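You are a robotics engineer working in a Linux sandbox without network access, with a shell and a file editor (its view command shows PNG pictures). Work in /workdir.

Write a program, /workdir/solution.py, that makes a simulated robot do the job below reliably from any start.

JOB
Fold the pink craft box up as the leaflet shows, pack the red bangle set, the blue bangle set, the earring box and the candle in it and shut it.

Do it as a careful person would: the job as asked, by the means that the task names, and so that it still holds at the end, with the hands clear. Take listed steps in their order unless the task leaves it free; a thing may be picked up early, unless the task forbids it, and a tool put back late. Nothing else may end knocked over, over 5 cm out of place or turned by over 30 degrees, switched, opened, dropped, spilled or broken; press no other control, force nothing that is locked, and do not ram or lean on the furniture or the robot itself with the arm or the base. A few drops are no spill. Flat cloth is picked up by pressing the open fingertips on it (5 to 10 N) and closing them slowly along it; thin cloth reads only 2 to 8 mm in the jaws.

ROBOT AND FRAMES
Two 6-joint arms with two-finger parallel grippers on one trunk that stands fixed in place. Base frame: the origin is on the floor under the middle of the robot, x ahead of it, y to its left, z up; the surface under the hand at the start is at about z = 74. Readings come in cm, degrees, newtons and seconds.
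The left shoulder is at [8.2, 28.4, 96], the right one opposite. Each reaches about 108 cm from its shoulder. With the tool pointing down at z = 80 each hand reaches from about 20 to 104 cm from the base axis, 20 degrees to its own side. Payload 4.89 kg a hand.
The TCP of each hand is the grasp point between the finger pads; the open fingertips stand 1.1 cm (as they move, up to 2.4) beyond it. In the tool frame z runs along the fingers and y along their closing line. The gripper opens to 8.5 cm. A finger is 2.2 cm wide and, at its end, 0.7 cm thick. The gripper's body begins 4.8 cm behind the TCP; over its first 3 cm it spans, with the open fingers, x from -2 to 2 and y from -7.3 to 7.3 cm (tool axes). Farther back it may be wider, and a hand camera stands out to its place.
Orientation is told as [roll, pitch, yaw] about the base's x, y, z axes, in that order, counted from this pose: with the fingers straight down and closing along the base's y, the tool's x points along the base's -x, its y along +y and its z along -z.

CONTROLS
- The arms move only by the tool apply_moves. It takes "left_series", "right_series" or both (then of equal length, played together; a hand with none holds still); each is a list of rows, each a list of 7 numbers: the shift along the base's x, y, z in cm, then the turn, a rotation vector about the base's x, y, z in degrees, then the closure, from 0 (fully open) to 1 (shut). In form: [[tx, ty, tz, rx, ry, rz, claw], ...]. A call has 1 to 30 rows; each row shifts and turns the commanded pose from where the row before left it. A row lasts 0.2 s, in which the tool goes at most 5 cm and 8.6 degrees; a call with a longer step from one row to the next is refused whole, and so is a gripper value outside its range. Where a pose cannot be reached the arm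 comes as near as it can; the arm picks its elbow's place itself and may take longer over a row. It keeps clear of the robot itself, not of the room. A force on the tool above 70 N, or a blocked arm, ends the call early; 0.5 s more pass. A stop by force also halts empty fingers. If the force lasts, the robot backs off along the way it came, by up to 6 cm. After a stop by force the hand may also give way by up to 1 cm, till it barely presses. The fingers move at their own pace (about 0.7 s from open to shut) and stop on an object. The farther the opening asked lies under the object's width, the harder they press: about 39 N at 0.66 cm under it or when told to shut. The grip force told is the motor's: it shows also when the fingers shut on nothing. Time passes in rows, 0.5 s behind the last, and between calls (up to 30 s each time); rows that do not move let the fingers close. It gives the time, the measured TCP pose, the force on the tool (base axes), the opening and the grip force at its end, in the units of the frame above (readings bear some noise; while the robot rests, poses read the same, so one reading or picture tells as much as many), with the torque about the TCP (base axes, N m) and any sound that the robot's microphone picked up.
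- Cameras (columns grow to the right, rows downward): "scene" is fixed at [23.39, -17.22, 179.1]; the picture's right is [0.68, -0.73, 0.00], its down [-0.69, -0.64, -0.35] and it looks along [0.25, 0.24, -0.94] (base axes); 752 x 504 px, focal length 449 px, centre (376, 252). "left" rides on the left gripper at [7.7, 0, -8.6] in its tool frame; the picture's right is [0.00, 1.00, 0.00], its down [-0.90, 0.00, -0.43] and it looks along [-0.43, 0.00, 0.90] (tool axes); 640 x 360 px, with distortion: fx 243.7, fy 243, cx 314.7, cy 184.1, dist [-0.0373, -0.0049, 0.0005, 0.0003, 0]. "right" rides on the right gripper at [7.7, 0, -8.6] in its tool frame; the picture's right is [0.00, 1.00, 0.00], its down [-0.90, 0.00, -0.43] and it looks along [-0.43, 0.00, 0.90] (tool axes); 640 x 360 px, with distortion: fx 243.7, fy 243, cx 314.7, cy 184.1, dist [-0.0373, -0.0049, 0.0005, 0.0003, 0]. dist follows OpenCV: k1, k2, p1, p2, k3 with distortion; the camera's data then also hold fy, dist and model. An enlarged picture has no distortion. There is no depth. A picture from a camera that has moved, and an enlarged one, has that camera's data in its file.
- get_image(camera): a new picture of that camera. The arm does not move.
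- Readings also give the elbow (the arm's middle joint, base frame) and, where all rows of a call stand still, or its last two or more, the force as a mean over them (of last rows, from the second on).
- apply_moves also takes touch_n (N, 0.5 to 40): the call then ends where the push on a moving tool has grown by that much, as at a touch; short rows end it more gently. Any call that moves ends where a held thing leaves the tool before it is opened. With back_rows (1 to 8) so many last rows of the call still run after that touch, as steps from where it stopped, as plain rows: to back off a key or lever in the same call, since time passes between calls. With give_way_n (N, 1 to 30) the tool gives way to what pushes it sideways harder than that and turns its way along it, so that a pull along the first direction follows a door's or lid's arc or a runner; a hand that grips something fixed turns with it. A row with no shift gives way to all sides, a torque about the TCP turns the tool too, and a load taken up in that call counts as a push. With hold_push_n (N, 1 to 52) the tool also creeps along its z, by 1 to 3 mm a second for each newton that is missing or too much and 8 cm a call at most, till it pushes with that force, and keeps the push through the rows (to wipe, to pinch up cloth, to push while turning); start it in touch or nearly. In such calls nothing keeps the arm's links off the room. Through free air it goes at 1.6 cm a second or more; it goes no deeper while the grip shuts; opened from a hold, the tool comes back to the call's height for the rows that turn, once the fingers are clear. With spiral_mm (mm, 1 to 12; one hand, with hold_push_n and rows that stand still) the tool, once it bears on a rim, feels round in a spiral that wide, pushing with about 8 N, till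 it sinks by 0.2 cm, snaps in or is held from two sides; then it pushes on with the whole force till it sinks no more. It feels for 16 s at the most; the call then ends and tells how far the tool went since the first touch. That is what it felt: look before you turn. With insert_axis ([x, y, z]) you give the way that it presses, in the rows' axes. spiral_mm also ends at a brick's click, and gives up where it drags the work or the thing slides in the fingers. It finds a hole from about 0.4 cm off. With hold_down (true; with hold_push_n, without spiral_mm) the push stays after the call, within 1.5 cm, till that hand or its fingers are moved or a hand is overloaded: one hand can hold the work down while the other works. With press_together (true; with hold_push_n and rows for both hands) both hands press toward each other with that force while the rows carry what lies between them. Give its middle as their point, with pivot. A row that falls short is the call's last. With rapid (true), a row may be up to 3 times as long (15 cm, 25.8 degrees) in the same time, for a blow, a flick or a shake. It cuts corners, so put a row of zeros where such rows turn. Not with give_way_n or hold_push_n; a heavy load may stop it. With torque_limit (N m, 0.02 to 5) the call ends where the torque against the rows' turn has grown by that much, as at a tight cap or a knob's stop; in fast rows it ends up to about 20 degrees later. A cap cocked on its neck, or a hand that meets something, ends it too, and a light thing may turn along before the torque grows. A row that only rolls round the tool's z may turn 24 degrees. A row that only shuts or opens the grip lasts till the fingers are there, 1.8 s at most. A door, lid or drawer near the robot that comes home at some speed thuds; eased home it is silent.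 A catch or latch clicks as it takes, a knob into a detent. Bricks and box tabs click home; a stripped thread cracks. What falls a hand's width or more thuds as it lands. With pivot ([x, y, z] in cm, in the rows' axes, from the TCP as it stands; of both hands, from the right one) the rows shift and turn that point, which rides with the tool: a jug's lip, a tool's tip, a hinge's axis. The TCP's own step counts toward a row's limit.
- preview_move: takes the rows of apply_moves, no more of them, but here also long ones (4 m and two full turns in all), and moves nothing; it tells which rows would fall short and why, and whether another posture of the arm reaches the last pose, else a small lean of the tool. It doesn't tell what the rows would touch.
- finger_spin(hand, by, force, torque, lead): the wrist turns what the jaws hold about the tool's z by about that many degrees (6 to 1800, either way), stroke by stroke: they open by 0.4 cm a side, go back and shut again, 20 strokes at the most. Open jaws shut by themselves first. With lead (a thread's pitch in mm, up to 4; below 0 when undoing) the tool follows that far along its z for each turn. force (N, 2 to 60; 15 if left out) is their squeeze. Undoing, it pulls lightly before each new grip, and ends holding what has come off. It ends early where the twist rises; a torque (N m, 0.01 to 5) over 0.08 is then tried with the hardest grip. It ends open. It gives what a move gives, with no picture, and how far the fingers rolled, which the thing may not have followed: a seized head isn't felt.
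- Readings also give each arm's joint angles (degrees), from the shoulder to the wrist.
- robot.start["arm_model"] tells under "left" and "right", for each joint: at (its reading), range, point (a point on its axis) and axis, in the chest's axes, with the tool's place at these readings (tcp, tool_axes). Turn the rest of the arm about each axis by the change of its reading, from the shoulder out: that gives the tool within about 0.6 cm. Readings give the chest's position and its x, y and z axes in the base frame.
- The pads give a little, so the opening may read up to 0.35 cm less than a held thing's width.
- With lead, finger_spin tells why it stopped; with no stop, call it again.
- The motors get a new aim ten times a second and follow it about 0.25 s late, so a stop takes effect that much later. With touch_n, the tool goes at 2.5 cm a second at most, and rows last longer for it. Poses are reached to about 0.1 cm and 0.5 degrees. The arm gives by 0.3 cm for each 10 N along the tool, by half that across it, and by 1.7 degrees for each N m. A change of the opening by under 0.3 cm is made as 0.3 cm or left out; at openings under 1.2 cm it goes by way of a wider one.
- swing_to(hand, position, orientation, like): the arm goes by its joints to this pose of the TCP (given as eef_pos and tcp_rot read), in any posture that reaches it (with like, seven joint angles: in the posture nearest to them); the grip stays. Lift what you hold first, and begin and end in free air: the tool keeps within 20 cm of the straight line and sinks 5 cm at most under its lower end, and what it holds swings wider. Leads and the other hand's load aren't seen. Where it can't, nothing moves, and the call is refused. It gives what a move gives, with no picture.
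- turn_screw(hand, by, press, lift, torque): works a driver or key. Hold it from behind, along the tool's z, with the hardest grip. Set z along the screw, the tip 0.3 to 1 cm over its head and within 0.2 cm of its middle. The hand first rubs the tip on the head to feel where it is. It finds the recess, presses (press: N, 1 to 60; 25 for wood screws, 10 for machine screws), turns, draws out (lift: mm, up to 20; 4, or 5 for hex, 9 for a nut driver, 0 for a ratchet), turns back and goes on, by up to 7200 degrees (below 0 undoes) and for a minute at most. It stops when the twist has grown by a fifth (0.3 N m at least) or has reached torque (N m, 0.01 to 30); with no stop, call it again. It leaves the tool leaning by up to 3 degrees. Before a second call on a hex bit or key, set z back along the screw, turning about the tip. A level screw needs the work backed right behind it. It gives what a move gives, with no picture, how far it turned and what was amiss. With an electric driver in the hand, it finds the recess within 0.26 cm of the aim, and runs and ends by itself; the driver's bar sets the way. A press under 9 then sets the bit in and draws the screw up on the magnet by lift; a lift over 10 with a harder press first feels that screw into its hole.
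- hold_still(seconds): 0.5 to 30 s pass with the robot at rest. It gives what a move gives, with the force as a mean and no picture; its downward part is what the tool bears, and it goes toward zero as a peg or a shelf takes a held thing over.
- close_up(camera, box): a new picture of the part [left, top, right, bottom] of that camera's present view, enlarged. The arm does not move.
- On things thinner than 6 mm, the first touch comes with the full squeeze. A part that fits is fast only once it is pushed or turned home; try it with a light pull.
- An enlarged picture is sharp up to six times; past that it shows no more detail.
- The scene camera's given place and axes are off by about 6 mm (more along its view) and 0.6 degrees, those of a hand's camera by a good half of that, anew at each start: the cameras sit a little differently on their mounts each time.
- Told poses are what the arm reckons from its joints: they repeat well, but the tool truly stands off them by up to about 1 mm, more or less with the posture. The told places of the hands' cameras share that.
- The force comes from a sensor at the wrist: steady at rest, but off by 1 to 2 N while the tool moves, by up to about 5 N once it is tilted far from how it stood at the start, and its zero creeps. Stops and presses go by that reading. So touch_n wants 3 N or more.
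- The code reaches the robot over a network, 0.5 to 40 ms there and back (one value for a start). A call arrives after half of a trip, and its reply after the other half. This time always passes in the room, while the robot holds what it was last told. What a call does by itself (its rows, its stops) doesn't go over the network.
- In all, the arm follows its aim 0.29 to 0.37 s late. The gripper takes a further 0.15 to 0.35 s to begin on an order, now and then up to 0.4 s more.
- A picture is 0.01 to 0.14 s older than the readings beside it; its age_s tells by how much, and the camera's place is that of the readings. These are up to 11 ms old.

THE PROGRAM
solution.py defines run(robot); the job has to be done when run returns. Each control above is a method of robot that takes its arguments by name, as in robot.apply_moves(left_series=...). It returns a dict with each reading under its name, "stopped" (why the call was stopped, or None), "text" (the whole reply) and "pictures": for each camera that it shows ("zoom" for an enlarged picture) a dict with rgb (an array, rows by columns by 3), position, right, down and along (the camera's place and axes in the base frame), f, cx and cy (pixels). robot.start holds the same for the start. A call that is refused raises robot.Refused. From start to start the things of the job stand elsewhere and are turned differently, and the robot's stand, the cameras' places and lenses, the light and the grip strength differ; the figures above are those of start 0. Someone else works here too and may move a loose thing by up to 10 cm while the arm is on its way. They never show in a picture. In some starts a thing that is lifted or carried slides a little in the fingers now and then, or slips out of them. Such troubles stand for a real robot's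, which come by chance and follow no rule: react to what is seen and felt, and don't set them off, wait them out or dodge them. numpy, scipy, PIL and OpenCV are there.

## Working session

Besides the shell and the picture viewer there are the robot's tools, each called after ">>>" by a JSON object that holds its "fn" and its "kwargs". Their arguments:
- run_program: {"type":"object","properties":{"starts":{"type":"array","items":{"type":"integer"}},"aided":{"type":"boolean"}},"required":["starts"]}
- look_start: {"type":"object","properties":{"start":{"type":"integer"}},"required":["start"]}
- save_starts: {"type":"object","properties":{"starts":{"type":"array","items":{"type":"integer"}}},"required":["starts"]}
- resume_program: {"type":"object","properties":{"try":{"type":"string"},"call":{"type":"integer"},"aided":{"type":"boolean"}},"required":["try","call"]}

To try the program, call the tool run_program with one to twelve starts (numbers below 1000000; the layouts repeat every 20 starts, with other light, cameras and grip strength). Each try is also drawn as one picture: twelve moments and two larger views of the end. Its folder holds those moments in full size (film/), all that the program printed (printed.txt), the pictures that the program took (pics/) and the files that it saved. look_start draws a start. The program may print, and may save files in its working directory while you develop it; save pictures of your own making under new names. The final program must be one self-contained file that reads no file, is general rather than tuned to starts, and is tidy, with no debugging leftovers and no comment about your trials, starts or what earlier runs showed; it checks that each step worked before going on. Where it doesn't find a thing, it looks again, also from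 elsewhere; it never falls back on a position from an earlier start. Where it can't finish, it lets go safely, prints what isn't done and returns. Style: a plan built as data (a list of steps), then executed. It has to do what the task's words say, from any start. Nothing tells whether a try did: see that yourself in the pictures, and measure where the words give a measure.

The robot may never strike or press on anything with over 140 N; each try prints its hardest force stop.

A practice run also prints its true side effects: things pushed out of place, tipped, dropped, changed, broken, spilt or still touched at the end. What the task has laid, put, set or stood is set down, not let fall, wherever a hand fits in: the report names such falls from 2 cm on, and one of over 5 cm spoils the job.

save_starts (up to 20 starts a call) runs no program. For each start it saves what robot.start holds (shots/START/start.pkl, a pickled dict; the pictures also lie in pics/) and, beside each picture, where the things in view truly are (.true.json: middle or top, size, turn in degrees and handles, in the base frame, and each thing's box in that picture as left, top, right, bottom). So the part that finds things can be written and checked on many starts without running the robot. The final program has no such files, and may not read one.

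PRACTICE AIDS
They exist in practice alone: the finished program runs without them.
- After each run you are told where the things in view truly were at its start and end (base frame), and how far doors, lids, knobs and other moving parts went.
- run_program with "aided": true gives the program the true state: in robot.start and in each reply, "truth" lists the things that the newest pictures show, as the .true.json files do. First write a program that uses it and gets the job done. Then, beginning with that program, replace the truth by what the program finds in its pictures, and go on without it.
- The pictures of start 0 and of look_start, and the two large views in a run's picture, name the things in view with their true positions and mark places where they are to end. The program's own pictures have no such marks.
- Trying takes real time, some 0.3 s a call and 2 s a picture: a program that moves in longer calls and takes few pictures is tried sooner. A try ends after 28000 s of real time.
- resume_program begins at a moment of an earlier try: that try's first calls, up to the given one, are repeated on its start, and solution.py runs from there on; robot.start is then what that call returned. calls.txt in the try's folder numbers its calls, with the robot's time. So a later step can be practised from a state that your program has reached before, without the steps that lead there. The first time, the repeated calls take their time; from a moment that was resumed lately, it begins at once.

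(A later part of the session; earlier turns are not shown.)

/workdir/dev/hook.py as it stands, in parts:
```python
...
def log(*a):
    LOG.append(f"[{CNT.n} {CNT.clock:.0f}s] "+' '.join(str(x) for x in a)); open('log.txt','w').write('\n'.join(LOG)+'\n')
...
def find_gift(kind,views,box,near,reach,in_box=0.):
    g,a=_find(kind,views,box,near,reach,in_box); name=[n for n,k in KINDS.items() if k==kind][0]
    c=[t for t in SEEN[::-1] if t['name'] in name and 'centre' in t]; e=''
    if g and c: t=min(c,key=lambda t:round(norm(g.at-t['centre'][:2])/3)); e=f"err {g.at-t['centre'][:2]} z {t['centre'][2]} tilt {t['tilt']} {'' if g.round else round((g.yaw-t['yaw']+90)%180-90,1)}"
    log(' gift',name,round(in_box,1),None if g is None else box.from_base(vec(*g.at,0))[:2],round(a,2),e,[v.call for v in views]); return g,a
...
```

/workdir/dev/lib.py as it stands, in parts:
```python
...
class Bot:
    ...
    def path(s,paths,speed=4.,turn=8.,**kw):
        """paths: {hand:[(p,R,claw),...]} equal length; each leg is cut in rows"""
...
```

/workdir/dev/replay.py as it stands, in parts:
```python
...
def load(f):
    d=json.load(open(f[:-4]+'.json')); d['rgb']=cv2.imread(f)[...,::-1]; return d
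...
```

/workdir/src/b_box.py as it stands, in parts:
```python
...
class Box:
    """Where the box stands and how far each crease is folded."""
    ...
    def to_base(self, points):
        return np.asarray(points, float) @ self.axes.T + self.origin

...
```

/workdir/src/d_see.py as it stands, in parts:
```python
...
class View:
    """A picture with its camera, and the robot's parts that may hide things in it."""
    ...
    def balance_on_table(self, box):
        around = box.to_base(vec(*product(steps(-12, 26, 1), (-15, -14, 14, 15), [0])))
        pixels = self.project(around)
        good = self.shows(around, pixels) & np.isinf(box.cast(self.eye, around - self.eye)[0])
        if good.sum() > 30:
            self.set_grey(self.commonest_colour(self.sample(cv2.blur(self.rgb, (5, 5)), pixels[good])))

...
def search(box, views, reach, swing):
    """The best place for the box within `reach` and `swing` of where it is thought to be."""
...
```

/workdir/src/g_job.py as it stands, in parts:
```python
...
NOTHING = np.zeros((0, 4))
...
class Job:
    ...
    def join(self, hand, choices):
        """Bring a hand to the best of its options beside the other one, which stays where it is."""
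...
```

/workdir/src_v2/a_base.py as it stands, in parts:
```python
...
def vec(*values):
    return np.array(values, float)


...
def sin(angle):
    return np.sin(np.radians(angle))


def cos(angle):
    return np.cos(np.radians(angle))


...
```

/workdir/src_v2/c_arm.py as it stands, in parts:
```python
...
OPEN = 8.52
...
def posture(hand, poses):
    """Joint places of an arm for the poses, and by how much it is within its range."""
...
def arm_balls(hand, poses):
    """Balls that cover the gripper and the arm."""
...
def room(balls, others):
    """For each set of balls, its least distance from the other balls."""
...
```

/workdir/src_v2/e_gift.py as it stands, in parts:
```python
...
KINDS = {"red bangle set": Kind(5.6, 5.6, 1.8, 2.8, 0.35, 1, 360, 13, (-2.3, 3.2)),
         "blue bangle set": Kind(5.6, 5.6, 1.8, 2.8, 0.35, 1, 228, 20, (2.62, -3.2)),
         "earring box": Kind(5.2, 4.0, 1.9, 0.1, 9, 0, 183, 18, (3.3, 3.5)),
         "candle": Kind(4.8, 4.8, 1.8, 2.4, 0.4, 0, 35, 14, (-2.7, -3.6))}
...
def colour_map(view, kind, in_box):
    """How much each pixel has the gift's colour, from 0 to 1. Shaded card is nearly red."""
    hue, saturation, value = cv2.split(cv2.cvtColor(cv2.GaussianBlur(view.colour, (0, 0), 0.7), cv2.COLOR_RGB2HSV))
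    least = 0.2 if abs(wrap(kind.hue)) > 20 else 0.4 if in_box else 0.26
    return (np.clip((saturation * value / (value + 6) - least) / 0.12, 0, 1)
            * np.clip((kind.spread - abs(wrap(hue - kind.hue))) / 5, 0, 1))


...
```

View /workdir/runs/047_start6/film.png

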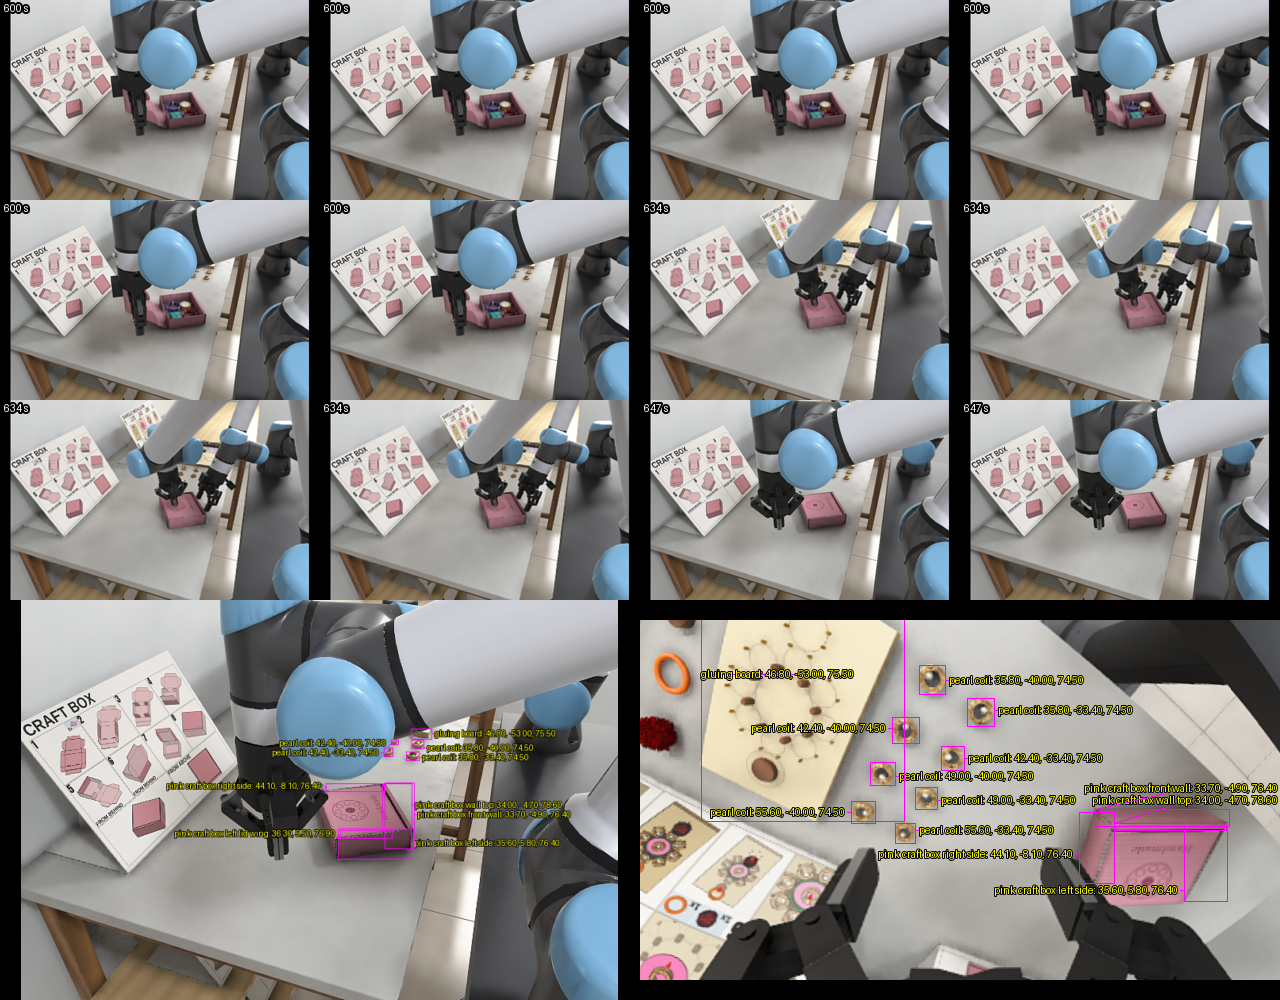

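```bash
cd /workdir && cat runs/047_start6/log.txt | cut -c1-230; cat /tmp/fk.txt
```

```text
[369 600s] STEP 22 shut the lid real 1
[369 600s]  plan l [ 24.41   0.    17.32  15.     0.   -90.     0.  ] r [ -9.89   0.     9.61 -20.     0.     0.     8.52] 0.0s
[370 603s]    mv l 14 [24.41 -0.07 17.28] F [-0.45  0.04  0.3 ] w 0.0 17.0
[371 605s]    mv r 5 [-9.87  0.07  9.59] F [0.86 0.65 0.6 ] w 8.53 0.0
[374 605s]  look [] [39.82 -1.15 31.79] err [ 0.2  -0.02 -0.11] fw=90/89 wt=90/92 iw=90/87 bw=34 flap=65/65 ls=90/91 lfe=90 lbe=91/90 lw=98/98 rs=90/90 rfe=90 rbe=91 rw=95/98
[375 607s]    mv r 6 [-8.85 -0.    4.24] F [0.01 0.58 0.  ] w 8.53 0.0
[376 612s]    mv l 19 [ 9.79  0.02 16.67] F [ 0.15 -0.33  1.1 ] w 0.0 17.1
[377 618s]    mv l 30 [6.47 0.01 8.63] F [ 5.   -0.28  2.1 ] w 0.0 17.2
[378 620s]    mv l 6 [4.09 0.07 8.64] F [ 2.14 -0.15  2.7 ] w 0.0 17.0
[379 625s]    mv r 19 [-7.03  0.03  8.55] F [-2.76  1.24  1.1 ] w 8.53 0.3
[380 627s]    mv l 8 [3.48 0.01 7.88] F [1.97 0.9  6.8 ] w 0.0 17.4
[380 627s]    mv r 8 [-7.41  0.    5.86] F [-2.34  0.98 -0.4 ] w 8.53 0.1
[381 630s]    mv r 12 [-8.87  0.07  4.16] F [-2.67  0.24 -1.2 ] w 8.53 0.0
[382 634s]    mv l 14 [3.05 0.07 6.91] F [0.04 0.45 6.4 ] w 0.0 17.2
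[383 638s]    mv l 18 [24.35  0.05 17.26] F [-0.55 -0.13  0.1 ] w 0.0 17.3
[384 639s]    mv r 1 [-10.02   0.11   4.22] F [ 0.29 -0.3  -0.4 ] w 8.53 0.1
[385 641s]    mv r 5 [-10.08   0.06  14.15] F [ 0.51  0.63 -0.5 ] w 8.53 0.0
[388 641s]  look ['lid'] [39.73 -1.33 31.81] err [ 0.21  0.1  -0.21] fw=90/89 wt=90/91 iw=90/88 bw=90/87 lid=93/93 flap=87/86 ls=90/91 lfe=90 lbe=91 lw=98/98 rs=90/90 rfe=90 rbe=91 rw=95/97
[388 641s] STEP 23 take the hands away real 65
[389 645s]    mv l 8 [19.91 27.96 21.86] F [-0.07 -0.31 -0.4 ] w 0.0 16.6
[390 647s]    mv r 8 [-14.71 -28.05  22.01] F [-0.08  0.64  0.7 ] w 8.53 0.2
[390 647s] END real 68
5 pack the earring box 21s l [ 21.8  20.2   0.    0.  -38. ] cl [9.  9.  0.5 9.  6.2] ap 99.0 0.0s l [3.8 3.5 0.  0.  0. ] cl [9.  9.  9.  4.4 1.8] ap 99.0 0.0s PARK0
7 pack the red bangle set 22s r [-4.7 17.5  0.   0.  30. ] cl [9.  6.1 9.  7.7 3.1] ap 99.0 0.1s PARK0 PARK10 PARK20 r [-2.6  3.2  0.   0.   0. ] cl [9.  9.  9.  9.  1.8] ap 99.0 0.0s
10 pack the candle 18s l [-11.1 -21.1   0.    0.    0. ] cl [9.  6.1 9.  9.  7.3] ap 99.0 0.1s PARK0 PARK10 l [-3.1 -3.6  0.   0.   0. ] cl [9.  9.  9.  4.3 1.6] ap 99.0 0.0s
12 pack the earring box 21s l [ 25.6  21.4   0.    0.  -47. ] cl [9.  9.  0.5 9.  8.3] ap 99.0 0.0s l [3.8 3.5 0.  0.  0. ] cl [9.  9.  9.  4.4 1.8] ap 99.0 0.0s PARK0
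14 roll the inner wall over and lock its tabs 35s l [-16.7  -3.3 -15.  -10.   90. ] r [  7.2   0.   16.    0.  180. ] cl [0.7 5.8 9.  6.  2. ] ap 3.3 0.1s JOIN r [  7.3   0.   32.  180. ] ap 4.0
16 roll the inner wall over and lock its tabs 32s l [-16.7   3.3 -15.   10.  -90. ] r [  7.   0.   8.   0. 180.] cl [0.7 8.9 9.  9.  2. ] ap 3.7 0.2s JOIN r [ -6.7   0.  -18.   90. ] ap 4.3
18 roll the inner wall over and lock its tabs 38s r [-16.7  -3.3 -15.  -10.   90. ] l [ 7.3  0.  24.   0.   0. ] cl [9.  0.3 9.  9.  2. ] ap 2.5 0.1s PARK0 JOIN l [  6.7   0.   18.  -90. ] ap 4.3
18 FAIL pack the red bangle set no free way for the right hand ['r [-16.5  13.2   0.    0.   15. ] cl [9.  3.6 9.  9.  6.2] ap 99.0 0.2s', 'PARK0', 'PARK10', 'PARK20']
```

```bash
cd /workdir && cat /tmp/f1.txt /tmp/f2.txt | grep total | tr '\n' ';'; cat dev/dbg.py; python dev/fake.py v 18 | cut -c1-260; python - <<'E'
import json,glob
for i in (18,7):
    seen={}
    for f in glob.glob(f'shots/{i}/pics/*.true.json'):
        d=json.load(open(f)); d=d if isinstance(d,list) else d['things']
        for t in d:
            if 'craft box ' not in t['name'] and 'pearl' not in t['name']: seen[t['name']+str(t.get('centre'))]=t.get('yaw')
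    print(i,seen)
E
```

```text
0 total 467 187;1 total 474 187;2 total 466 186;3 total 477 193;4 total 471 186;5 total 467 187;6 total 465 186;7 total 483 195;8 total 467 187;9 total 468 186;10 total 479 194;11 total 466 186;12 total 465 186;13 total 460 185;14 total 459 182;15 total 467 188;16 total 463 186;17 total 470 191;18 total 484 199;19 total 464 186;import sys
src=open('dev/fake.py').read()
src=src.replace("Job.choose=choose\n","""
def choose2(self,works,helps=None,**kw):
    try: return choose(self,works,helps,**kw)
    except Trouble:
        print('box',self.box.x,self.box.y,self.box.heading)
        for hand in HANDS:
          for nm,o in (('work',works),('help',helps)):
            if o is None: continue
            paths,costs=self.rate(hand,o,self.box.balls(),True)
            cl=self.clearances(hand,paths.reshape(-1,7),self.box.balls(),True).reshape(len(paths),-1,5)
            for k in range(min(len(paths),14)): print(hand,nm,k,o.paths[k,0],round(costs[k],1),cl[k].min(0).clip(-9,9),cl[k].argmin(0), posture(hand,paths[k])['roll'][[0,-1]])
        raise SystemExit
Job.choose=choose2
""")
exec(src)
18 fold the right side up 30s r [  0.  -10.7   0.   -4.5   0. ] l [ 0.  4.  0. 30.  0.] cl [9.  5.3 9.  5.9 9. ] ap 3.0 2.3s
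18 fold the left side up 31s l [ 0.  10.7  0.   4.5  0. ] r [ -0.  -4.  -0. -30.  90.] cl [9.  9.  9.  5.3 2.2] ap 4.3 0.4s
18 make room at the front 8s l [ 0.  10.2  0.  11.7  0. ] cl [9.  9.  9.  9.  4.6] ap 99.0 0.0s
18 fold the left ears in 32s l [-10.8  11.5   0.   11.7   0. ] r [ -0.   -3.8  -0.  -20.   90. ] cl [9.  9.  9.  8.  3.1] ap 3.5 0.3s
18 fold the right ears in 37s r [-10.8 -11.5   0.  -11.7   0. ] l [  0.    3.8   0.   20.  -90. ] cl [9.  3.  9.  8.2 3.1] ap 3.5 0.7s
18 raise the front wall 36s l [-14.6   0.   -4.5   0.  -90. ] r [  6.   0.  38.   0. 180.] cl [7.5 2.1 9.  8.9 3.8] ap 3.7 1.9s
18 roll the inner wall over and lock its tabs 38s r [-16.7  -3.3 -15.  -10.   90. ] l [ 7.3  0.  24.   0.   0. ] cl [9.  0.3 9.  9.  2. ] ap 2.5 0.3s PARK0 JOIN l [  6.7   0.   18.  -90. ] ap 4.3
18 make room at the back 11s l [0.  8.2 0.  0.  0. ] cl [9.  9.  9.  9.  4.5] ap 99.0 0.0s
18 fold the back wall 23s l [ -5.5   0.   -5.    0.  -90. ] r [22.2  0.  30.   0.  90. ] cl [9.  6.1 6.8 9.  3.7] ap 3.1 0.5s
18 fold the right wing 32s r [19.5 -9.4  0.  -4.5  0. ] l [ 19.5   3.8   0.   20.  -90. ] cl [9.  9.  8.  6.4 4.3] ap 3.5 1.6s
18 fold the left wing 34s l [19.5  9.4  0.   4.5  0. ] r [ 19.5  -3.8  -0.  -20.   90. ] cl [9.  9.  5.9 8.5 3.3] ap 3.5 1.5s
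18 fold the flap 29s r [26.7  0.   4.5  0.  90. ] l [ 12.4   0.  -30.    0.  -90. ] cl [9.  9.  2.1 9.  1.6] ap 3.0 0.7s
18 set the box on its floor 12s l [ 6.3  8.2 21.   0.   0. ] cl [8.1 9.  9.  9.  2.2] ap 99.0 0.0s
18 FAIL pack the red bangle set no free way for the right hand ['r [-16.5  13.2   0.    0.   15. ] cl [9.  3.6 9.  9.  6.2] ap 99.0 0.2s', 'PARK0', 'PARK10', 'PARK20']
18 pack the blue bangle set 19s r [ 26.4 -22.    0.    0.    0. ] cl [9.  9.  1.7 9.  9. ] ap 99.0 0.2s r [ 3.  -3.2  0.   0.   0. ] cl [9.  9.  9.  9.  2.3] ap 99.0 0.0s
18 pack the earring box 20s l [ 0.1 24.1  0.   0.  -9. ] cl [9. 9. 9. 9. 9.] ap 99.0 0.0s l [3.8 3.5 0.  0.  0. ] cl [9.  9.  9.  5.8 1.8] ap 99.0 0.0s PARK0
18 pack the candle 19s r [  8.5 -23.3   0.    0.    0. ] cl [7.8 5.8 9.  9.  8.7] ap 99.0 0.2s r [-3.1 -3.6  0.   0.   0. ] cl [9.  9.  9.  4.3 1.6] ap 99.0 0.0s PARK0
18 see that the red bangle set is still in 18s l [-14.  16.   0.   0.   0.] cl [9. 9. 9. 9. 9.] ap 99.0 0.0s r [-16.5  13.2   0.    0.    0. ] cl [9.  4.  9.  9.  7.6] ap 99.0 0.2s PARK0 r [-2.6  3.2  0.   0.   0. ] cl [9.  9.  9.  4.6 1.8] ap 99.0 0.0s
18 see that the blue bangle set is still in 5s l [0. 0. 0. 0. 0.] cl [9. 9. 9. 9. 9.] ap 99.0 0.0s PARK0
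18 see that the earring box is still in 0s l [0. 0. 0. 0. 0.] cl [9. 9. 9. 9. 9.] ap 99.0 0.0s
18 see that the candle is still in 0s l [0. 0. 0. 0. 0.] cl [9. 9. 9. 9. 9.] ap 99.0 0.0s
18 shut the lid 38s r [24.3  0.  15.   0.  90. ] l [ -9.9   0.  -20.    0.    0. ] cl [1.6 1.5 9.  2.8 0.7] ap 4.5 0.0s
18 take the hands away 4s PARK0 PARK0
18 total 484 199
18 {'pink craft box[37.6, 5.6, 74.1]': -121.0, 'bangle set[27.3, 27.2, 74.9]': -147.0, 'bangle set[45.9, -25.1, 74.9]': -2.0, 'earring box[47.1, 28.0, 74.9]': 50.0, 'candle[29.9, -17.0, 74.9]': 104.0}
7 {'pink craft box[38.2, 10.7, 74.1]': -92.0, 'bangle set[30.6, 28.5, 74.9]': -72.0, 'bangle set[50.8, -7.8, 74.9]': -13.0, 'earring box[39.4, 33.0, 74.9]': -44.0, 'candle[54.6, -17.4, 74.9]': 8.0}
```

```bash
cd /workdir && cat > /tmp/t.py <<'E'
exec(''.join(open(f).read() for f in sorted(glob.glob('src/*.py')))) if (glob:=__import__('glob')) else 0
np.set_printoptions(precision=1,suppress=True,linewidth=200)
for xy in [(27.3,27.2),(30.6,28.5),(32.8,27.9),(39.4,33),(27,33),(24,30),(20,27),(24,37),(30,40),(20,20)]:
    P=vec(*[(*xy,z,0,0,0,7) for z in (75.7,82)])
    print(xy,'left spare',posture('left',P)['spare'],[posture('left',P+vec(0,0,0,lx,ly,0,0))['spare'][0].round(1) for lx,ly in ((8,0),(0,-8),(6,-6))], 'right',posture('right',P)['spare'])
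    rb=arm_balls('right',P)
    print('   room', [(p,room(rb,arm_balls('left',vec((*p,0,0,0,OPEN)))[0]).min().round(1)) for p in [(42,33,96),(42,43,96),(42,53,96),(55,45,96),(60,55,100),(50,65,100)]])
E
python /tmp/t.py
```

```text
(27.3, 27.2) left spare [-2.6  0.4] [np.float64(1.0), np.float64(0.1), np.float64(1.9)] right [19.4 18.7]
   room [((42, 33, 96), np.float32(1.4)), ((42, 43, 96), np.float32(-0.2)), ((42, 53, 96), np.float32(-1.7)), ((55, 45, 96), np.float32(0.6)), ((60, 55, 100), np.float32(-0.8)), ((50, 65, 100), np.float32(-1.8))]
(30.6, 28.5) left spare [-0.4  2.3] [np.float64(3.2), np.float64(1.9), np.float64(3.9)] right [17.1 16.4]
   room [((42, 33, 96), np.float32(-1.7)), ((42, 43, 96), np.float32(2.6)), ((42, 53, 96), np.float32(0.2)), ((55, 45, 96), np.float32(3.4)), ((60, 55, 100), np.float32(1.8)), ((50, 65, 100), np.float32(-0.3))]
(32.8, 27.9) left spare [2.1 4.5] [np.float64(5.7), np.float64(4.2), np.float64(6.2)] right [16.9 16.2]
   room [((42, 33, 96), np.float32(-2.1)), ((42, 43, 96), np.float32(4.7)), ((42, 53, 96), np.float32(2.3)), ((55, 45, 96), np.float32(5.5)), ((60, 55, 100), np.float32(3.9)), ((50, 65, 100), np.float32(1.7))]
(39.4, 33) left spare [6.1 8.2] [np.float64(9.9), np.float64(7.5), np.float64(9.9)] right [9.6 9. ]
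   room [((42, 33, 96), np.float32(-6.0)), ((42, 43, 96), np.float32(-1.1)), ((42, 53, 96), np.float32(8.2)), ((55, 45, 96), np.float32(5.0)), ((60, 55, 100), np.float32(9.4)), ((50, 65, 100), np.float32(7.2))]
(27, 33) left spare [-6.8 -3. ] [np.float64(-2.8), np.float64(-4.7), np.float64(-2.4)] right [13.9 13.2]
   room [((42, 33, 96), np.float32(-0.5)), ((42, 43, 96), np.float32(0.1)), ((42, 53, 96), np.float32(-2.7)), ((55, 45, 96), np.float32(1.0)), ((60, 55, 100), np.float32(-0.8)), ((50, 65, 100), np.float32(-3.6))]
(24, 30) left spare [-7.7 -3.7] [np.float64(-4.0), np.float64(-5.0), np.float64(-3.1)] right [17.6 16.9]
   room [((42, 33, 96), np.float32(0.2)), ((42, 43, 96), np.float32(-3.0)), ((42, 53, 96), np.float32(-4.5)), ((55, 45, 96), np.float32(-2.3)), ((60, 55, 100), np.float32(-3.6)), ((50, 65, 100), np.float32(-4.4))]
(20, 27) left spare [-8.5 -4.2] [np.float64(-5.2), np.float64(-5.1), np.float64(-3.7)] right [21.5 20.7]
   room [((42, 33, 96), np.float32(-3.1)), ((42, 43, 96), np.float32(-4.2)), ((42, 53, 96), np.float32(-3.9)), ((55, 45, 96), np.float32(-4.2)), ((60, 55, 100), np.float32(-4.5)), ((50, 65, 100), np.float32(-4.0))]
(24, 37) left spare [-11.9  -6.4] [np.float64(-7.8), np.float64(-10.6), np.float64(-7.9)] right [10.7 10.1]
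   room [((42, 33, 96), np.float32(1.7)), ((42, 43, 96), np.float32(-1.1)), ((42, 53, 96), np.float32(-3.3)), ((55, 45, 96), np.float32(-1.7)), ((60, 55, 100), np.float32(-3.8)), ((50, 65, 100), np.float32(-4.7))]
(30, 40) left spare [-6.5 -2.7] [np.float64(-2.2), np.float64(-5.6), np.float64(-2.7)] right [6.2 5.6]
   room [((42, 33, 96), np.float32(-2.4)), ((42, 43, 96), np.float32(-2.4)), ((42, 53, 96), np.float32(0.4)), ((55, 45, 96), np.float32(2.6)), ((60, 55, 100), np.float32(0.0)), ((50, 65, 100), np.float32(-1.1))]
(20, 20) left spare [-1.5  1.3] [np.float64(0.9), np.float64(2.0), np.float64(2.8)] right [28.4 27.6]
   room [((42, 33, 96), np.float32(1.1)), ((42, 43, 96), np.float32(1.1)), ((42, 53, 96), np.float32(1.5)), ((55, 45, 96), np.float32(0.9)), ((60, 55, 100), np.float32(1.5)), ((50, 65, 100), np.float32(1.9))]
```

```bash
cd /workdir && cat > /tmp/t.py <<'E'
import glob
exec(''.join(open(f).read() for f in sorted(glob.glob('src/*.py'))))
np.set_printoptions(precision=1,suppress=True,linewidth=200)
parks=vec(*[(x,y,z,0,0,0,OPEN) for x,y,z in product(range(35,80,5),range(15,70,5),(96,105,115,125))])
parks=parks[posture('left',parks)['spare']>2]
lb=arm_balls('left',parks)
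R=[]
pts=[(27.3,27.2),(30.6,28.5),(32.8,27.9),(27,33),(24,30),(20,27),(24,37),(30,40),(20,20)]
for xy in pts:
    best=[]
    for yaw in (0,45,90,135):
        P=vec(*[(*xy,z,0,0,yaw,7) for z in (75.7,82)])
        best.append(room(lb,arm_balls('right',P)))
    r=np.max(best,0); R.append(r); k=np.argsort(-r)[:3]
    print(xy,[(tuple(parks[j,:3].astype(int).tolist()),round(float(r[j]),1)) for j in k], 'lean', [max(posture('left',P+vec(0,0,0,l*cos(a),l*sin(a),-135,0))['spare'].min().round(1) for a in range(0,360,30)).item() for l in (0,12,20,28)])
E
python /tmp/t.py
```

```text
(27.3, 27.2) [((45, 15, 125), 13.1), ((40, 20, 125), 12.0), ((50, 15, 125), 11.9)] lean [-2.6, 3.7, 7.6, 11.4]
(30.6, 28.5) [((50, 15, 125), 13.7), ((45, 20, 125), 13.5), ((50, 20, 125), 13.0)] lean [-0.4, 5.8, 9.7, 13.5]
(32.8, 27.9) [((50, 15, 125), 14.9), ((50, 20, 125), 14.8), ((55, 15, 125), 13.9)] lean [2.1, 8.1, 12.0, 15.8]
(27, 33) [((45, 15, 125), 10.8), ((40, 15, 125), 10.5), ((50, 15, 115), 9.9)] lean [-6.8, -0.3, 3.7, 7.5]
(24, 30) [((40, 15, 125), 10.1), ((45, 15, 125), 9.5), ((45, 15, 115), 9.2)] lean [-7.7, -1.2, 2.9, 6.7]
(20, 27) [((35, 15, 125), 7.7), ((40, 15, 115), 7.1), ((40, 15, 125), 7.1)] lean [-8.5, -2.0, 2.0, 5.8]
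(24, 37) [((35, 15, 125), 8.7), ((40, 15, 125), 8.1), ((45, 15, 115), 7.5)] lean [-11.9, -5.7, -1.6, 2.3]
(30, 40) [((45, 15, 125), 12.4), ((50, 15, 125), 11.1), ((45, 20, 125), 11.0)] lean [-6.5, -0.1, 3.9, 7.7]
(20, 20) [((35, 15, 125), 9.8), ((40, 15, 125), 9.2), ((40, 15, 115), 9.2)] lean [-1.5, 4.7, 8.6, 12.3]
```

```bash
cd /workdir && grep -h " gift " runs/040_start*/log.txt | awk '{ $1="";$2=""; print }' | grep " 0.3 " | sed 's/z .*\]$//' | sort | cut -c1-90 | awk '{print}' | grep -v None | awk '{k=$2; a[k]=a[k]" "$0"\n"} END{for(k in a) print a[k]}' | grep -i "blue\|red" | head -90; grep -h " gift blue" runs/040_start2/log.txt
```

```text
   gift red bangle set 0 [0.72 5.99] 0.3 err [2.18 4.23] 
   gift red bangle set 0.3 [-2.64 3.46] 0.57 err [0. 0.09] 
   gift red bangle set 0.3 [-2.68 3.35] 0.68 err [-0.1 0.12] 
   gift red bangle set 0.3 [-2.78 3.64] 0.57 err [-0.04 0.06] 
   gift red bangle set 0.3 [-2.82 3.33] 0.67 err [-0.09 0.12] 
   gift red bangle set 0.3 [-2.84 3.21] 0.66 err [-0.01 -0.01] 
   gift red bangle set 0.3 [-2.87 3.41] 0.6 err [-0.17 -0.03] 
   gift red bangle set 0.3 [-2.87 3.54] 0.54 err [-0.01 0.14] 
   gift red bangle set 0.3 [-2.92 3.31] 0.66 err [-0.03 0.03] 
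   gift red bangle set 0.3 [-2.93 3.34] 0.54 err [-0.09 -0.13] 
   gift red bangle set 0.3 [-2.94 3.42] 0.62 err [-0.05 0.11] 
   gift red bangle set 0.3 [-2.95 3.33] 0.66 err [-0.16 0. ] 
   gift red bangle set 0.3 [-2.97 3.37] 0.51 err [-0. 0.02] 
   gift red bangle set 0.3 [-2.98 3.28] 0.6 err [-0.08 0.07] 
   gift red bangle set 0.3 [-2.99 3.21] 0.65 err [-0.07 -0.03] 
   gift red bangle set 0.3 [-3. 3.38] 0.59 err [-0.17 -0.01] 
   gift red bangle set 0.3 [-3. 3.41] 0.52 err [-0.06 0.11] 
   gift red bangle set 0.3 [-3.03 3.32] 0.56 err [-0.34 -0.14] 
   gift red bangle set 0.3 [-3.07 3.39] 0.65 err [0.18 0.07] 
   gift red bangle set 0.3 [-3.13 3.4 ] 0.51 err [0. 0.01] 
   gift red bangle set 0.3 [-3.32 1.55] 0.07 err [-0.09 -1.91] 
   gift red bangle set 0.3 [-3.52 3.72] 0.61 err [-0.2 -0.11] 
   gift red bangle set 0.3 [-3.58 3.72] 0.59 err [-0.26 -0.05] 
   gift red bangle set 0.3 [-3.6 3.71] 0.62 err [-0.3 -0.12] 
   gift red bangle set 0.3 [-3.64 3.62] 0.7 err [-0.28 -0.08] 
   gift blue bangle set 0.3 [ 1.32 -3.79] 0.41 err [-0.07 -0.07] 
   gift blue bangle set 0.3 [ 1.34 -3.82] 0.43 err [-0.1 -0.12] 
   gift blue bangle set 0.3 [ 1.46 -3.67] 0.48 err [-0.07 -0. ] 
   gift blue bangle set 0.3 [ 1.53 -3.67] 0.42 err [ 0.01 -0.02] 
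   gift blue bangle set 0.3 [ 2.01 -3.83] 0.47 err [ 0. -0.16] 
   gift blue bangle set 0.3 [ 2.08 -3.19] 0.51 err [-0.06 0.05] 
   gift blue bangle set 0.3 [ 2.08 -3.3 ] 0.5 err [ 0.04 -0.06] 
   gift blue bangle set 0.3 [ 2.08 -4.01] 0.44 err [-0.1 -0.06] 
   gift blue bangle set 0.3 [ 2.09 -3.82] 0.51 err [ 0.07 -0.13] 
   gift blue bangle set 0.3 [ 2.12 -3.31] 0.55 err [ 0.02 -0.03] 
   gift blue bangle set 0.3 [ 2.12 -3.58] 0.4 err [ 0.01 -0.11] 
   gift blue bangle set 0.3 [ 2.13 -3.7 ] 0.39 err [-0.09 -0.06] 
   gift blue bangle set 0.3 [ 2.14 -3.45] 0.47 err [ 0.05 -0.08] 
   gift blue bangle set 0.3 [ 2.14 -3.77] 0.46 err [-0.1 -0.03] 
   gift blue bangle set 0.3 [ 2.15 -3.27] 0.52 err [ 0.03 -0.06] 
   gift blue bangle set 0.3 [ 2.15 -3.3 ] 0.5 err [0.11 0.06] 
   gift blue bangle set 0.3 [ 2.18 -3.29] 0.53 err [0.08 0.07] 
   gift blue bangle set 0.3 [ 2.19 -3.64] 0.49 err [-0.08 0.28] 
   gift blue bangle set 0.3 [ 2.19 -3.93] 0.35 err [0.12 0.06] 
   gift blue bangle set 0.3 [ 2.21 -3.17] 0.49 err [0.28 0.05] 
   gift blue bangle set 0.3 [ 2.21 -3.29] 0.52 err [ 0.05 -0.09] 
   gift blue bangle set 0.3 [ 2.21 -3.37] 0.54 err [ 0.12 -0.01] 
   gift blue bangle set 0.3 [ 2.21 -3.99] 0.36 err [ 0.01 -0.12] 
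   gift blue bangle set 0.3 [ 2.23 -3.65] 0.43 err [ 0.13 -0.05] 
   gift blue bangle set 0.3 [ 2.23 -3.85] 0.43 err [ 0.16 -0.08] 
   gift blue bangle set 0.3 [ 2.24 -3.9 ] 0.52 err [-0.09 -0.19] 
   gift blue bangle set 0.3 [ 2.26 -3.78] 0.35 err [-0.01 -0.1 ] 
   gift blue bangle set 0.3 [ 2.3 -3.2] 0.42 err [0.07 0.07] 
   gift blue bangle set 0.3 [ 2.52 -3.29] 0.55 err [ 0.07 -0.03] 
[21 33s]  gift blue bangle set 0.0 [ 13.62 -21.47] 0.6 err [ 0.07 -0.07] z 74.9 tilt 0  [2, 4, 7, 9, 14, 17, 19, 21]
[214 386s]  gift blue bangle set 0 [ 16.43 -22.49] 0.73 err [-0.11 -0.22] z 74.9 tilt 0  [213, 214]
[283 496s]  gift blue bangle set 0 [ 16.14 -22.17] 0.73 err [0.   0.04] z 74.9 tilt 0  [283]
[294 509s]  gift blue bangle set 5.8 [ 3.77 -3.4 ] 0.55 err [ 0.34 -0.45] z 81.3 tilt 0  [294]
[299 519s]  gift blue bangle set 0 [ 2.29 -3.29] 0.53 err [ 0.13 -0.16] z 75.2 tilt 0  [299]
[299 519s]  gift blue bangle set 0.3 [ 2.15 -3.27] 0.52 err [ 0.03 -0.06] z 75.2 tilt 0  [299]
[339 577s]  gift blue bangle set 0 [ 2.32 -4.04] 0.36 err [ 0.07 -0.23] z 75.2 tilt 0  [339]
[339 577s]  gift blue bangle set 0.3 [ 2.21 -3.99] 0.36 err [ 0.01 -0.12] z 75.2 tilt 0  [339]
[341 580s]  gift blue bangle set 0 [ 2.13 -4.13] 0.44 err [-0.14 -0.19] z 75.2 tilt 0  [341]
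[341 580s]  gift blue bangle set 0.3 [ 2.08 -4.01] 0.44 err [-0.1  -0.06] z 75.2 tilt 0  [341]
[350 586s]  gift blue bangle set 0 [ 2.18 -3.82] 0.41 err [-0.09 -0.09] z 75.2 tilt 0  [349, 350]
[350 586s]  gift blue bangle set 0.3 [ 2.14 -3.77] 0.46 err [-0.1  -0.03] z 75.2 tilt 0  [349, 350]
[352 590s]  gift blue bangle set 0 [ 2.39 -3.82] 0.34 err [ 0.07 -0.21] z 75.2 tilt 0  [352]
[352 590s]  gift blue bangle set 0.3 [ 2.26 -3.78] 0.35 err [-0.01 -0.1 ] z 75.2 tilt 0  [352]
[354 592s]  gift blue bangle set 0 None 0.01  [354]
[354 592s]  gift blue bangle set 0.3 None 0.01  [354]
[356 595s]  gift blue bangle set 0 None 0.01  [356]
[356 595s]  gift blue bangle set 0.3 None 0.01  [356]
[358 597s]  gift blue bangle set 0 [ 2.34 -4.17] 0.53 err [-0.18 -0.47] z 75.2 tilt 0  [358]
[358 597s]  gift blue bangle set 0.3 [ 2.24 -3.9 ] 0.52 err [-0.09 -0.19] z 75.2 tilt 0  [358]
```

```bash
cd /workdir && ls runs/040_start2/pics | grep -E "^(339|352|299|358)" ; cat > /tmp/t.py <<'E'
import glob,json
from PIL import Image
exec(''.join(open(f).read() for f in sorted(glob.glob('src/*.py'))))
rows=[]
for c in (299,339,352):
    f=glob.glob(f'runs/040_start2/pics/{c}_*t.png')[0]; p=json.load(open(f[:-4]+'.json')); p['rgb']=np.array(Image.open(f).convert('RGB'))
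    v=View('left',p,np.zeros(6),NOTHING)
    m=colour_map(v,KINDS['blue bangle set'],True)
    ys,xs=np.nonzero(m>.5); cx,cy=int(np.median(xs)),int(np.median(ys))
    sl=np.s_[max(cy-70,0):max(cy-70,0)+140,max(cx-100,0):max(cx-100,0)+200]
    rows.append(np.hstack([p['rgb'][sl],np.dstack([m[sl]*255]*3)]))
Image.fromarray(cv2.resize(np.vstack(rows).astype(np.uint8),None,fx=2.5,fy=2.5,interpolation=cv2.INTER_CUBIC)).save('/tmp/a.png')
E
python /tmp/t.py
```

```text
Traceback (most recent call last):
  File "/tmp/t.py", line 6, in <module>
    f=glob.glob(f'runs/040_start2/pics/{c}_*t.png')[0]; p=json.load(open(f[:-4]+'.json')); p['rgb']=np.array(Image.open(f).convert('RGB'))
      ~~~~~~~~~~~~~~~~~~~~~~~~~~~~~~~~~~~~~~~~~~~~~^^^
IndexError: list index out of range
```

View /tmp/a.png

```text
The path /tmp/a.png does not exist. Please provide a valid path.
```

```bash
cd /workdir && ls runs/040_start2/ runs/040_start2/pics | head -60; cat dev/replay.py | head -30; df -h /workdir | tail -1; nproc
```

```text
runs/040_start2/:
calls.txt
film
film.png
log.txt
looks.pkl
pics
printed.txt
solution.py
state0_0.pkl
state10_187.pkl
state10_214.pkl
state11_229.pkl
state12_248.pkl
state13_265.pkl
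state14_281.pkl
state15_299.pkl
state16_318.pkl
state17_335.pkl
state18_338.pkl
state18_350.pkl
state19_358.pkl
state1_21.pkl
state20_360.pkl
state21_361.pkl
state22_379.pkl
state2_39.pkl
state3_58.pkl
state4_58.pkl
state5_77.pkl
state6_96.pkl
state7_117.pkl
state8_155.pkl
state9_167.pkl

runs/040_start2/pics:
000_left.json
000_left.png
000_right.json
000_right.png
000_scene.json
000_scene.png
002_left.json
002_left.png
005_right.json
005_right.png
006_scene.json
006_scene.png
008_left.json
008_left.png
011_left.json
011_left.png
017_left.json
017_left.png
021_right.json
021_right.png
024_right.json
024_right.png
026_right.json
026_right.png
"""replay the looks of runs offline: replay.py [all] runs..."""
import pickle,sys,time,json,glob,os
exec(''.join(open(f).read() for f in sorted(glob.glob('/workdir/src/*.py'))))
np.set_printoptions(precision=2,suppress=True,linewidth=200)
def short(n): return ''.join(w[0] for w in n.split()) if ' ' in n else n
def picmap(run):
    calls=[int(l.split()[0]) for l in open(run+'/calls.txt') if l.split()[-1] in('get_image','close_up')]
    files=sorted((f for f in glob.glob(run+'/pics/*.png') if not os.path.basename(f).startswith('000')),key=lambda f:int(os.path.basename(f).split('_')[0]))
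    return dict(zip(calls[::-1],files[::-1]))
def load(f):
    d=json.load(open(f[:-4]+'.json')); d['rgb']=cv2.imread(f)[...,::-1]; return d
def overlay(box,view,sc=1):
    im=np.clip(view.colour[...,::-1],0,255).astype(np.uint8).copy(); im=cv2.resize(im,None,fx=sc,fy=sc,interpolation=cv2.INTER_CUBIC)
    P=box.place(EDGE_POINTS)
    for p in view.project(P): cv2.circle(im,tuple(((p+.5)*sc-.5).round().astype(int).tolist()),1,(0,255,255),-1)
    idx,n,f,tot=match_edges(box,view,3); P=view.project(P[idx]); e=((P-f)*n).sum(1)
    for p,r in zip(P,e): cv2.circle(im,tuple(((p+.5)*sc-.5).round().astype(int).tolist()),2,(0,200,0) if abs(r)<1.3 else (0,0,255),-1)
    return im
def jobfor(run,L,pm):
    job=Job.__new__(Job); job.box=Box(**L['before']); cams={}
    for cam,n,balls in L['views']:
        assert cam in pm[n],(cam,n,pm[n]); cams[cam]=View(cam,load(pm[n]),L['mounts'][cam],balls)
    job.locked=L.get('locked') or {n:90. for n in ('front wall','wall top','inner wall','left side','right side','left front ear','right front ear') if job.box.angles['wall top']==90 and 'front wall' not in L['creases']}
    class R: view=staticmethod(lambda c:cams.get(c))
    job.rig=R
    def views(cameras=HANDS):
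        vs=[cams[c] for c in cameras if c in cams]
        for v in vs: v.balance_on_table(job.box)
        return vs
    job.views=views; return job,cams
/dev/vda        252G  3.2G   79G   4% /
2
```

```bash
cd /workdir && cat > dev/pm.py <<'E'
import glob,json,os,pickle
exec(''.join(open(f).read() for f in sorted(glob.glob('/workdir/src/*.py'))))
np.set_printoptions(precision=2,suppress=True,linewidth=200)
def picmap(run):
    calls=[int(l.split()[0]) for l in open(run+'/calls.txt') if l.split()[-1] in('get_image','close_up')]
    files=sorted((f for f in glob.glob(run+'/pics/*.png') if not os.path.basename(f).startswith('000')),key=lambda f:int(os.path.basename(f).split('_')[0]))
    return dict(zip(calls[::-1],files[::-1]))
def load(f):
    d=json.load(open(f[:-4]+'.json')); d['rgb']=cv2.imread(f)[...,::-1]; return d
E
cat > /tmp/t.py <<'E'
exec(open('dev/pm.py').read())
rows=[]; pm=picmap('runs/040_start2')
for c in (299,339,352):
    p=load(pm[c]); v=View('left',p,np.zeros(6),NOTHING)
    m=colour_map(v,KINDS['blue bangle set'],True)
    ys,xs=np.nonzero(m>.5); cx,cy=int(np.median(xs)),int(np.median(ys))
    sl=np.s_[max(cy-70,0):max(cy-70,0)+140,max(cx-100,0):max(cx-100,0)+200]
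    rows.append(np.hstack([p['rgb'][sl],np.dstack([m[sl]*255]*3)]))
cv2.imwrite('/tmp/a.png',cv2.resize(np.vstack(rows).astype(np.uint8),None,fx=2.5,fy=2.5,interpolation=cv2.INTER_CUBIC)[...,::-1])
E
python /tmp/t.py
```

```text
(no output)
```

View /tmp/a.png

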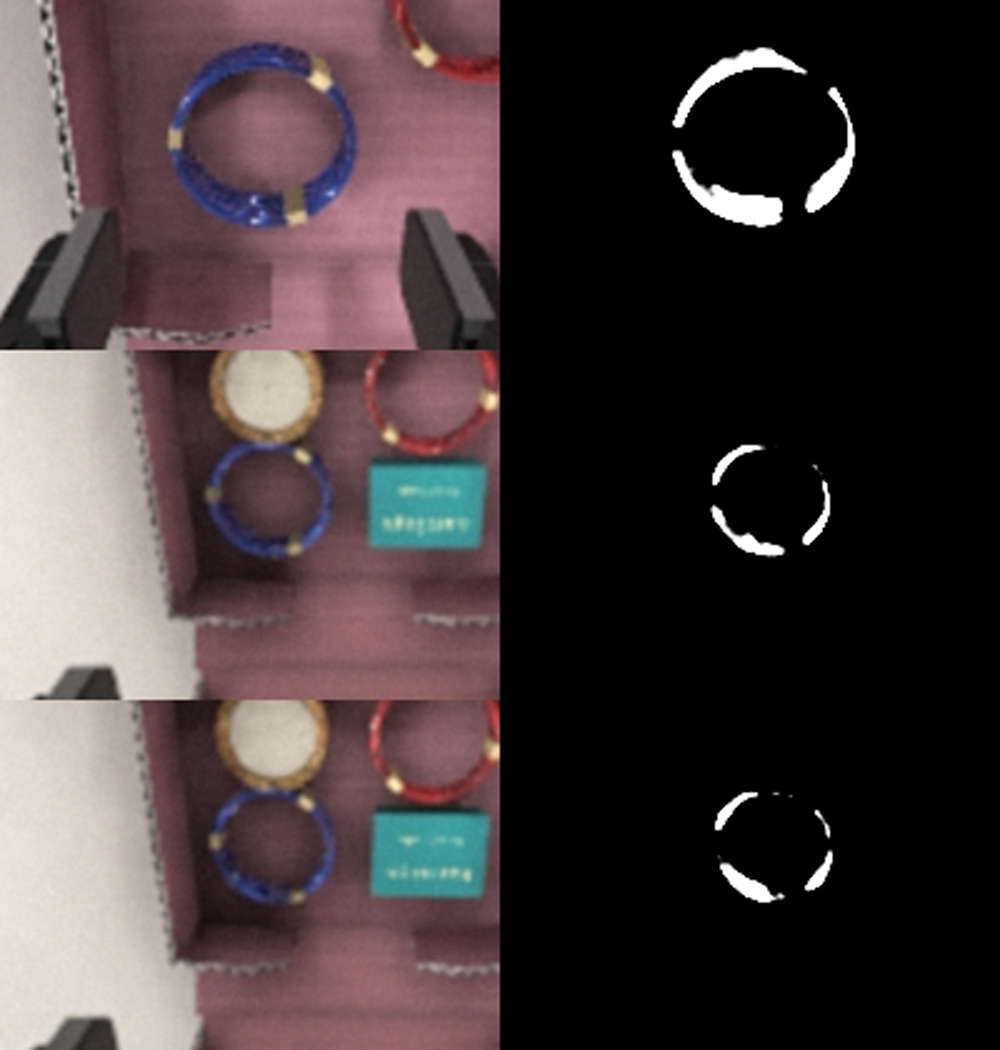

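```bash
cd /workdir && cat > dev/regift.py <<'E'
exec(open('dev/pm.py').read())
import re,sys
name='blue bangle set'
for run in sorted(glob.glob('runs/040_start*')):
    pm=picmap(run); out=[]
    states=sorted((pickle.load(open(f,'rb')) for f in glob.glob(run+'/state*.pkl')),key=lambda s:s['n'])
    for l in open(run+'/log.txt'):
        m=re.search(r'gift blue bangle set (0.3|0) \[(.*?)\] ([\d.]+) .*\[(\d+)\]$',l)
        if not m: continue
        h=float(m[1]); at=vec(*map(float,m[2].split())); c=int(m[4])
        if (abs(at)<7).all()!=(h>0): continue
        st=min(states,key=lambda s:abs(s['n']-c)); box=Box(**st['box']); cam='left' if 'left' in pm[c] else 'right'
        v=View(cam,load(pm[c]),st['mounts'][cam],np.zeros((1,4))); v.balance_on_table(box); r=[]
        for hue,sp in ((228,20),(245,37),(252,44)):
            g,a=find_gift(KINDS[name]._replace(hue=hue,spread=sp),[v],box,box.to_base((*at,0))[:2],12,h); r.append(f'{a:.2f}')
        out.append(f"{h}:"+'/'.join(r))
    print(run,*out)
E
python dev/regift.py
```

```text
runs/040_start0 0.0:0.73/0.73/0.73 0.3:0.50/0.71/0.73 0.3:0.47/0.70/0.71 0.3:0.52/0.74/0.75 0.3:0.55/0.76/0.76
runs/040_start1 0.0:0.70/0.70/0.70 0.3:0.51/0.72/0.73 0.3:0.35/0.65/0.66 0.3:0.49/0.75/0.76
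runs/040_start10 0.0:0.77/0.77/0.77 0.3:0.53/0.76/0.77 0.3:0.43/0.69/0.70
runs/040_start2 0.0:0.73/0.73/0.73 0.3:0.52/0.75/0.75 0.3:0.36/0.63/0.63 0.3:0.44/0.72/0.73 0.3:0.35/0.63/0.63 0.3:0.52/0.71/0.72
runs/040_start4 0.0:0.76/0.76/0.76 0.3:0.52/0.75/0.76 0.3:0.44/0.68/0.68
runs/040_start6 0.0:0.77/0.77/0.77 0.0:0.76/0.76/0.76 0.3:0.51/0.76/0.77 0.3:0.39/0.68/0.69
runs/040_start7 0.0:0.77/0.77/0.77 0.3:0.49/0.77/0.78 0.3:0.47/0.70/0.70
runs/040_start9 0.0:0.75/0.75/0.75 0.3:0.55/0.75/0.77 0.3:0.40/0.68/0.69
```

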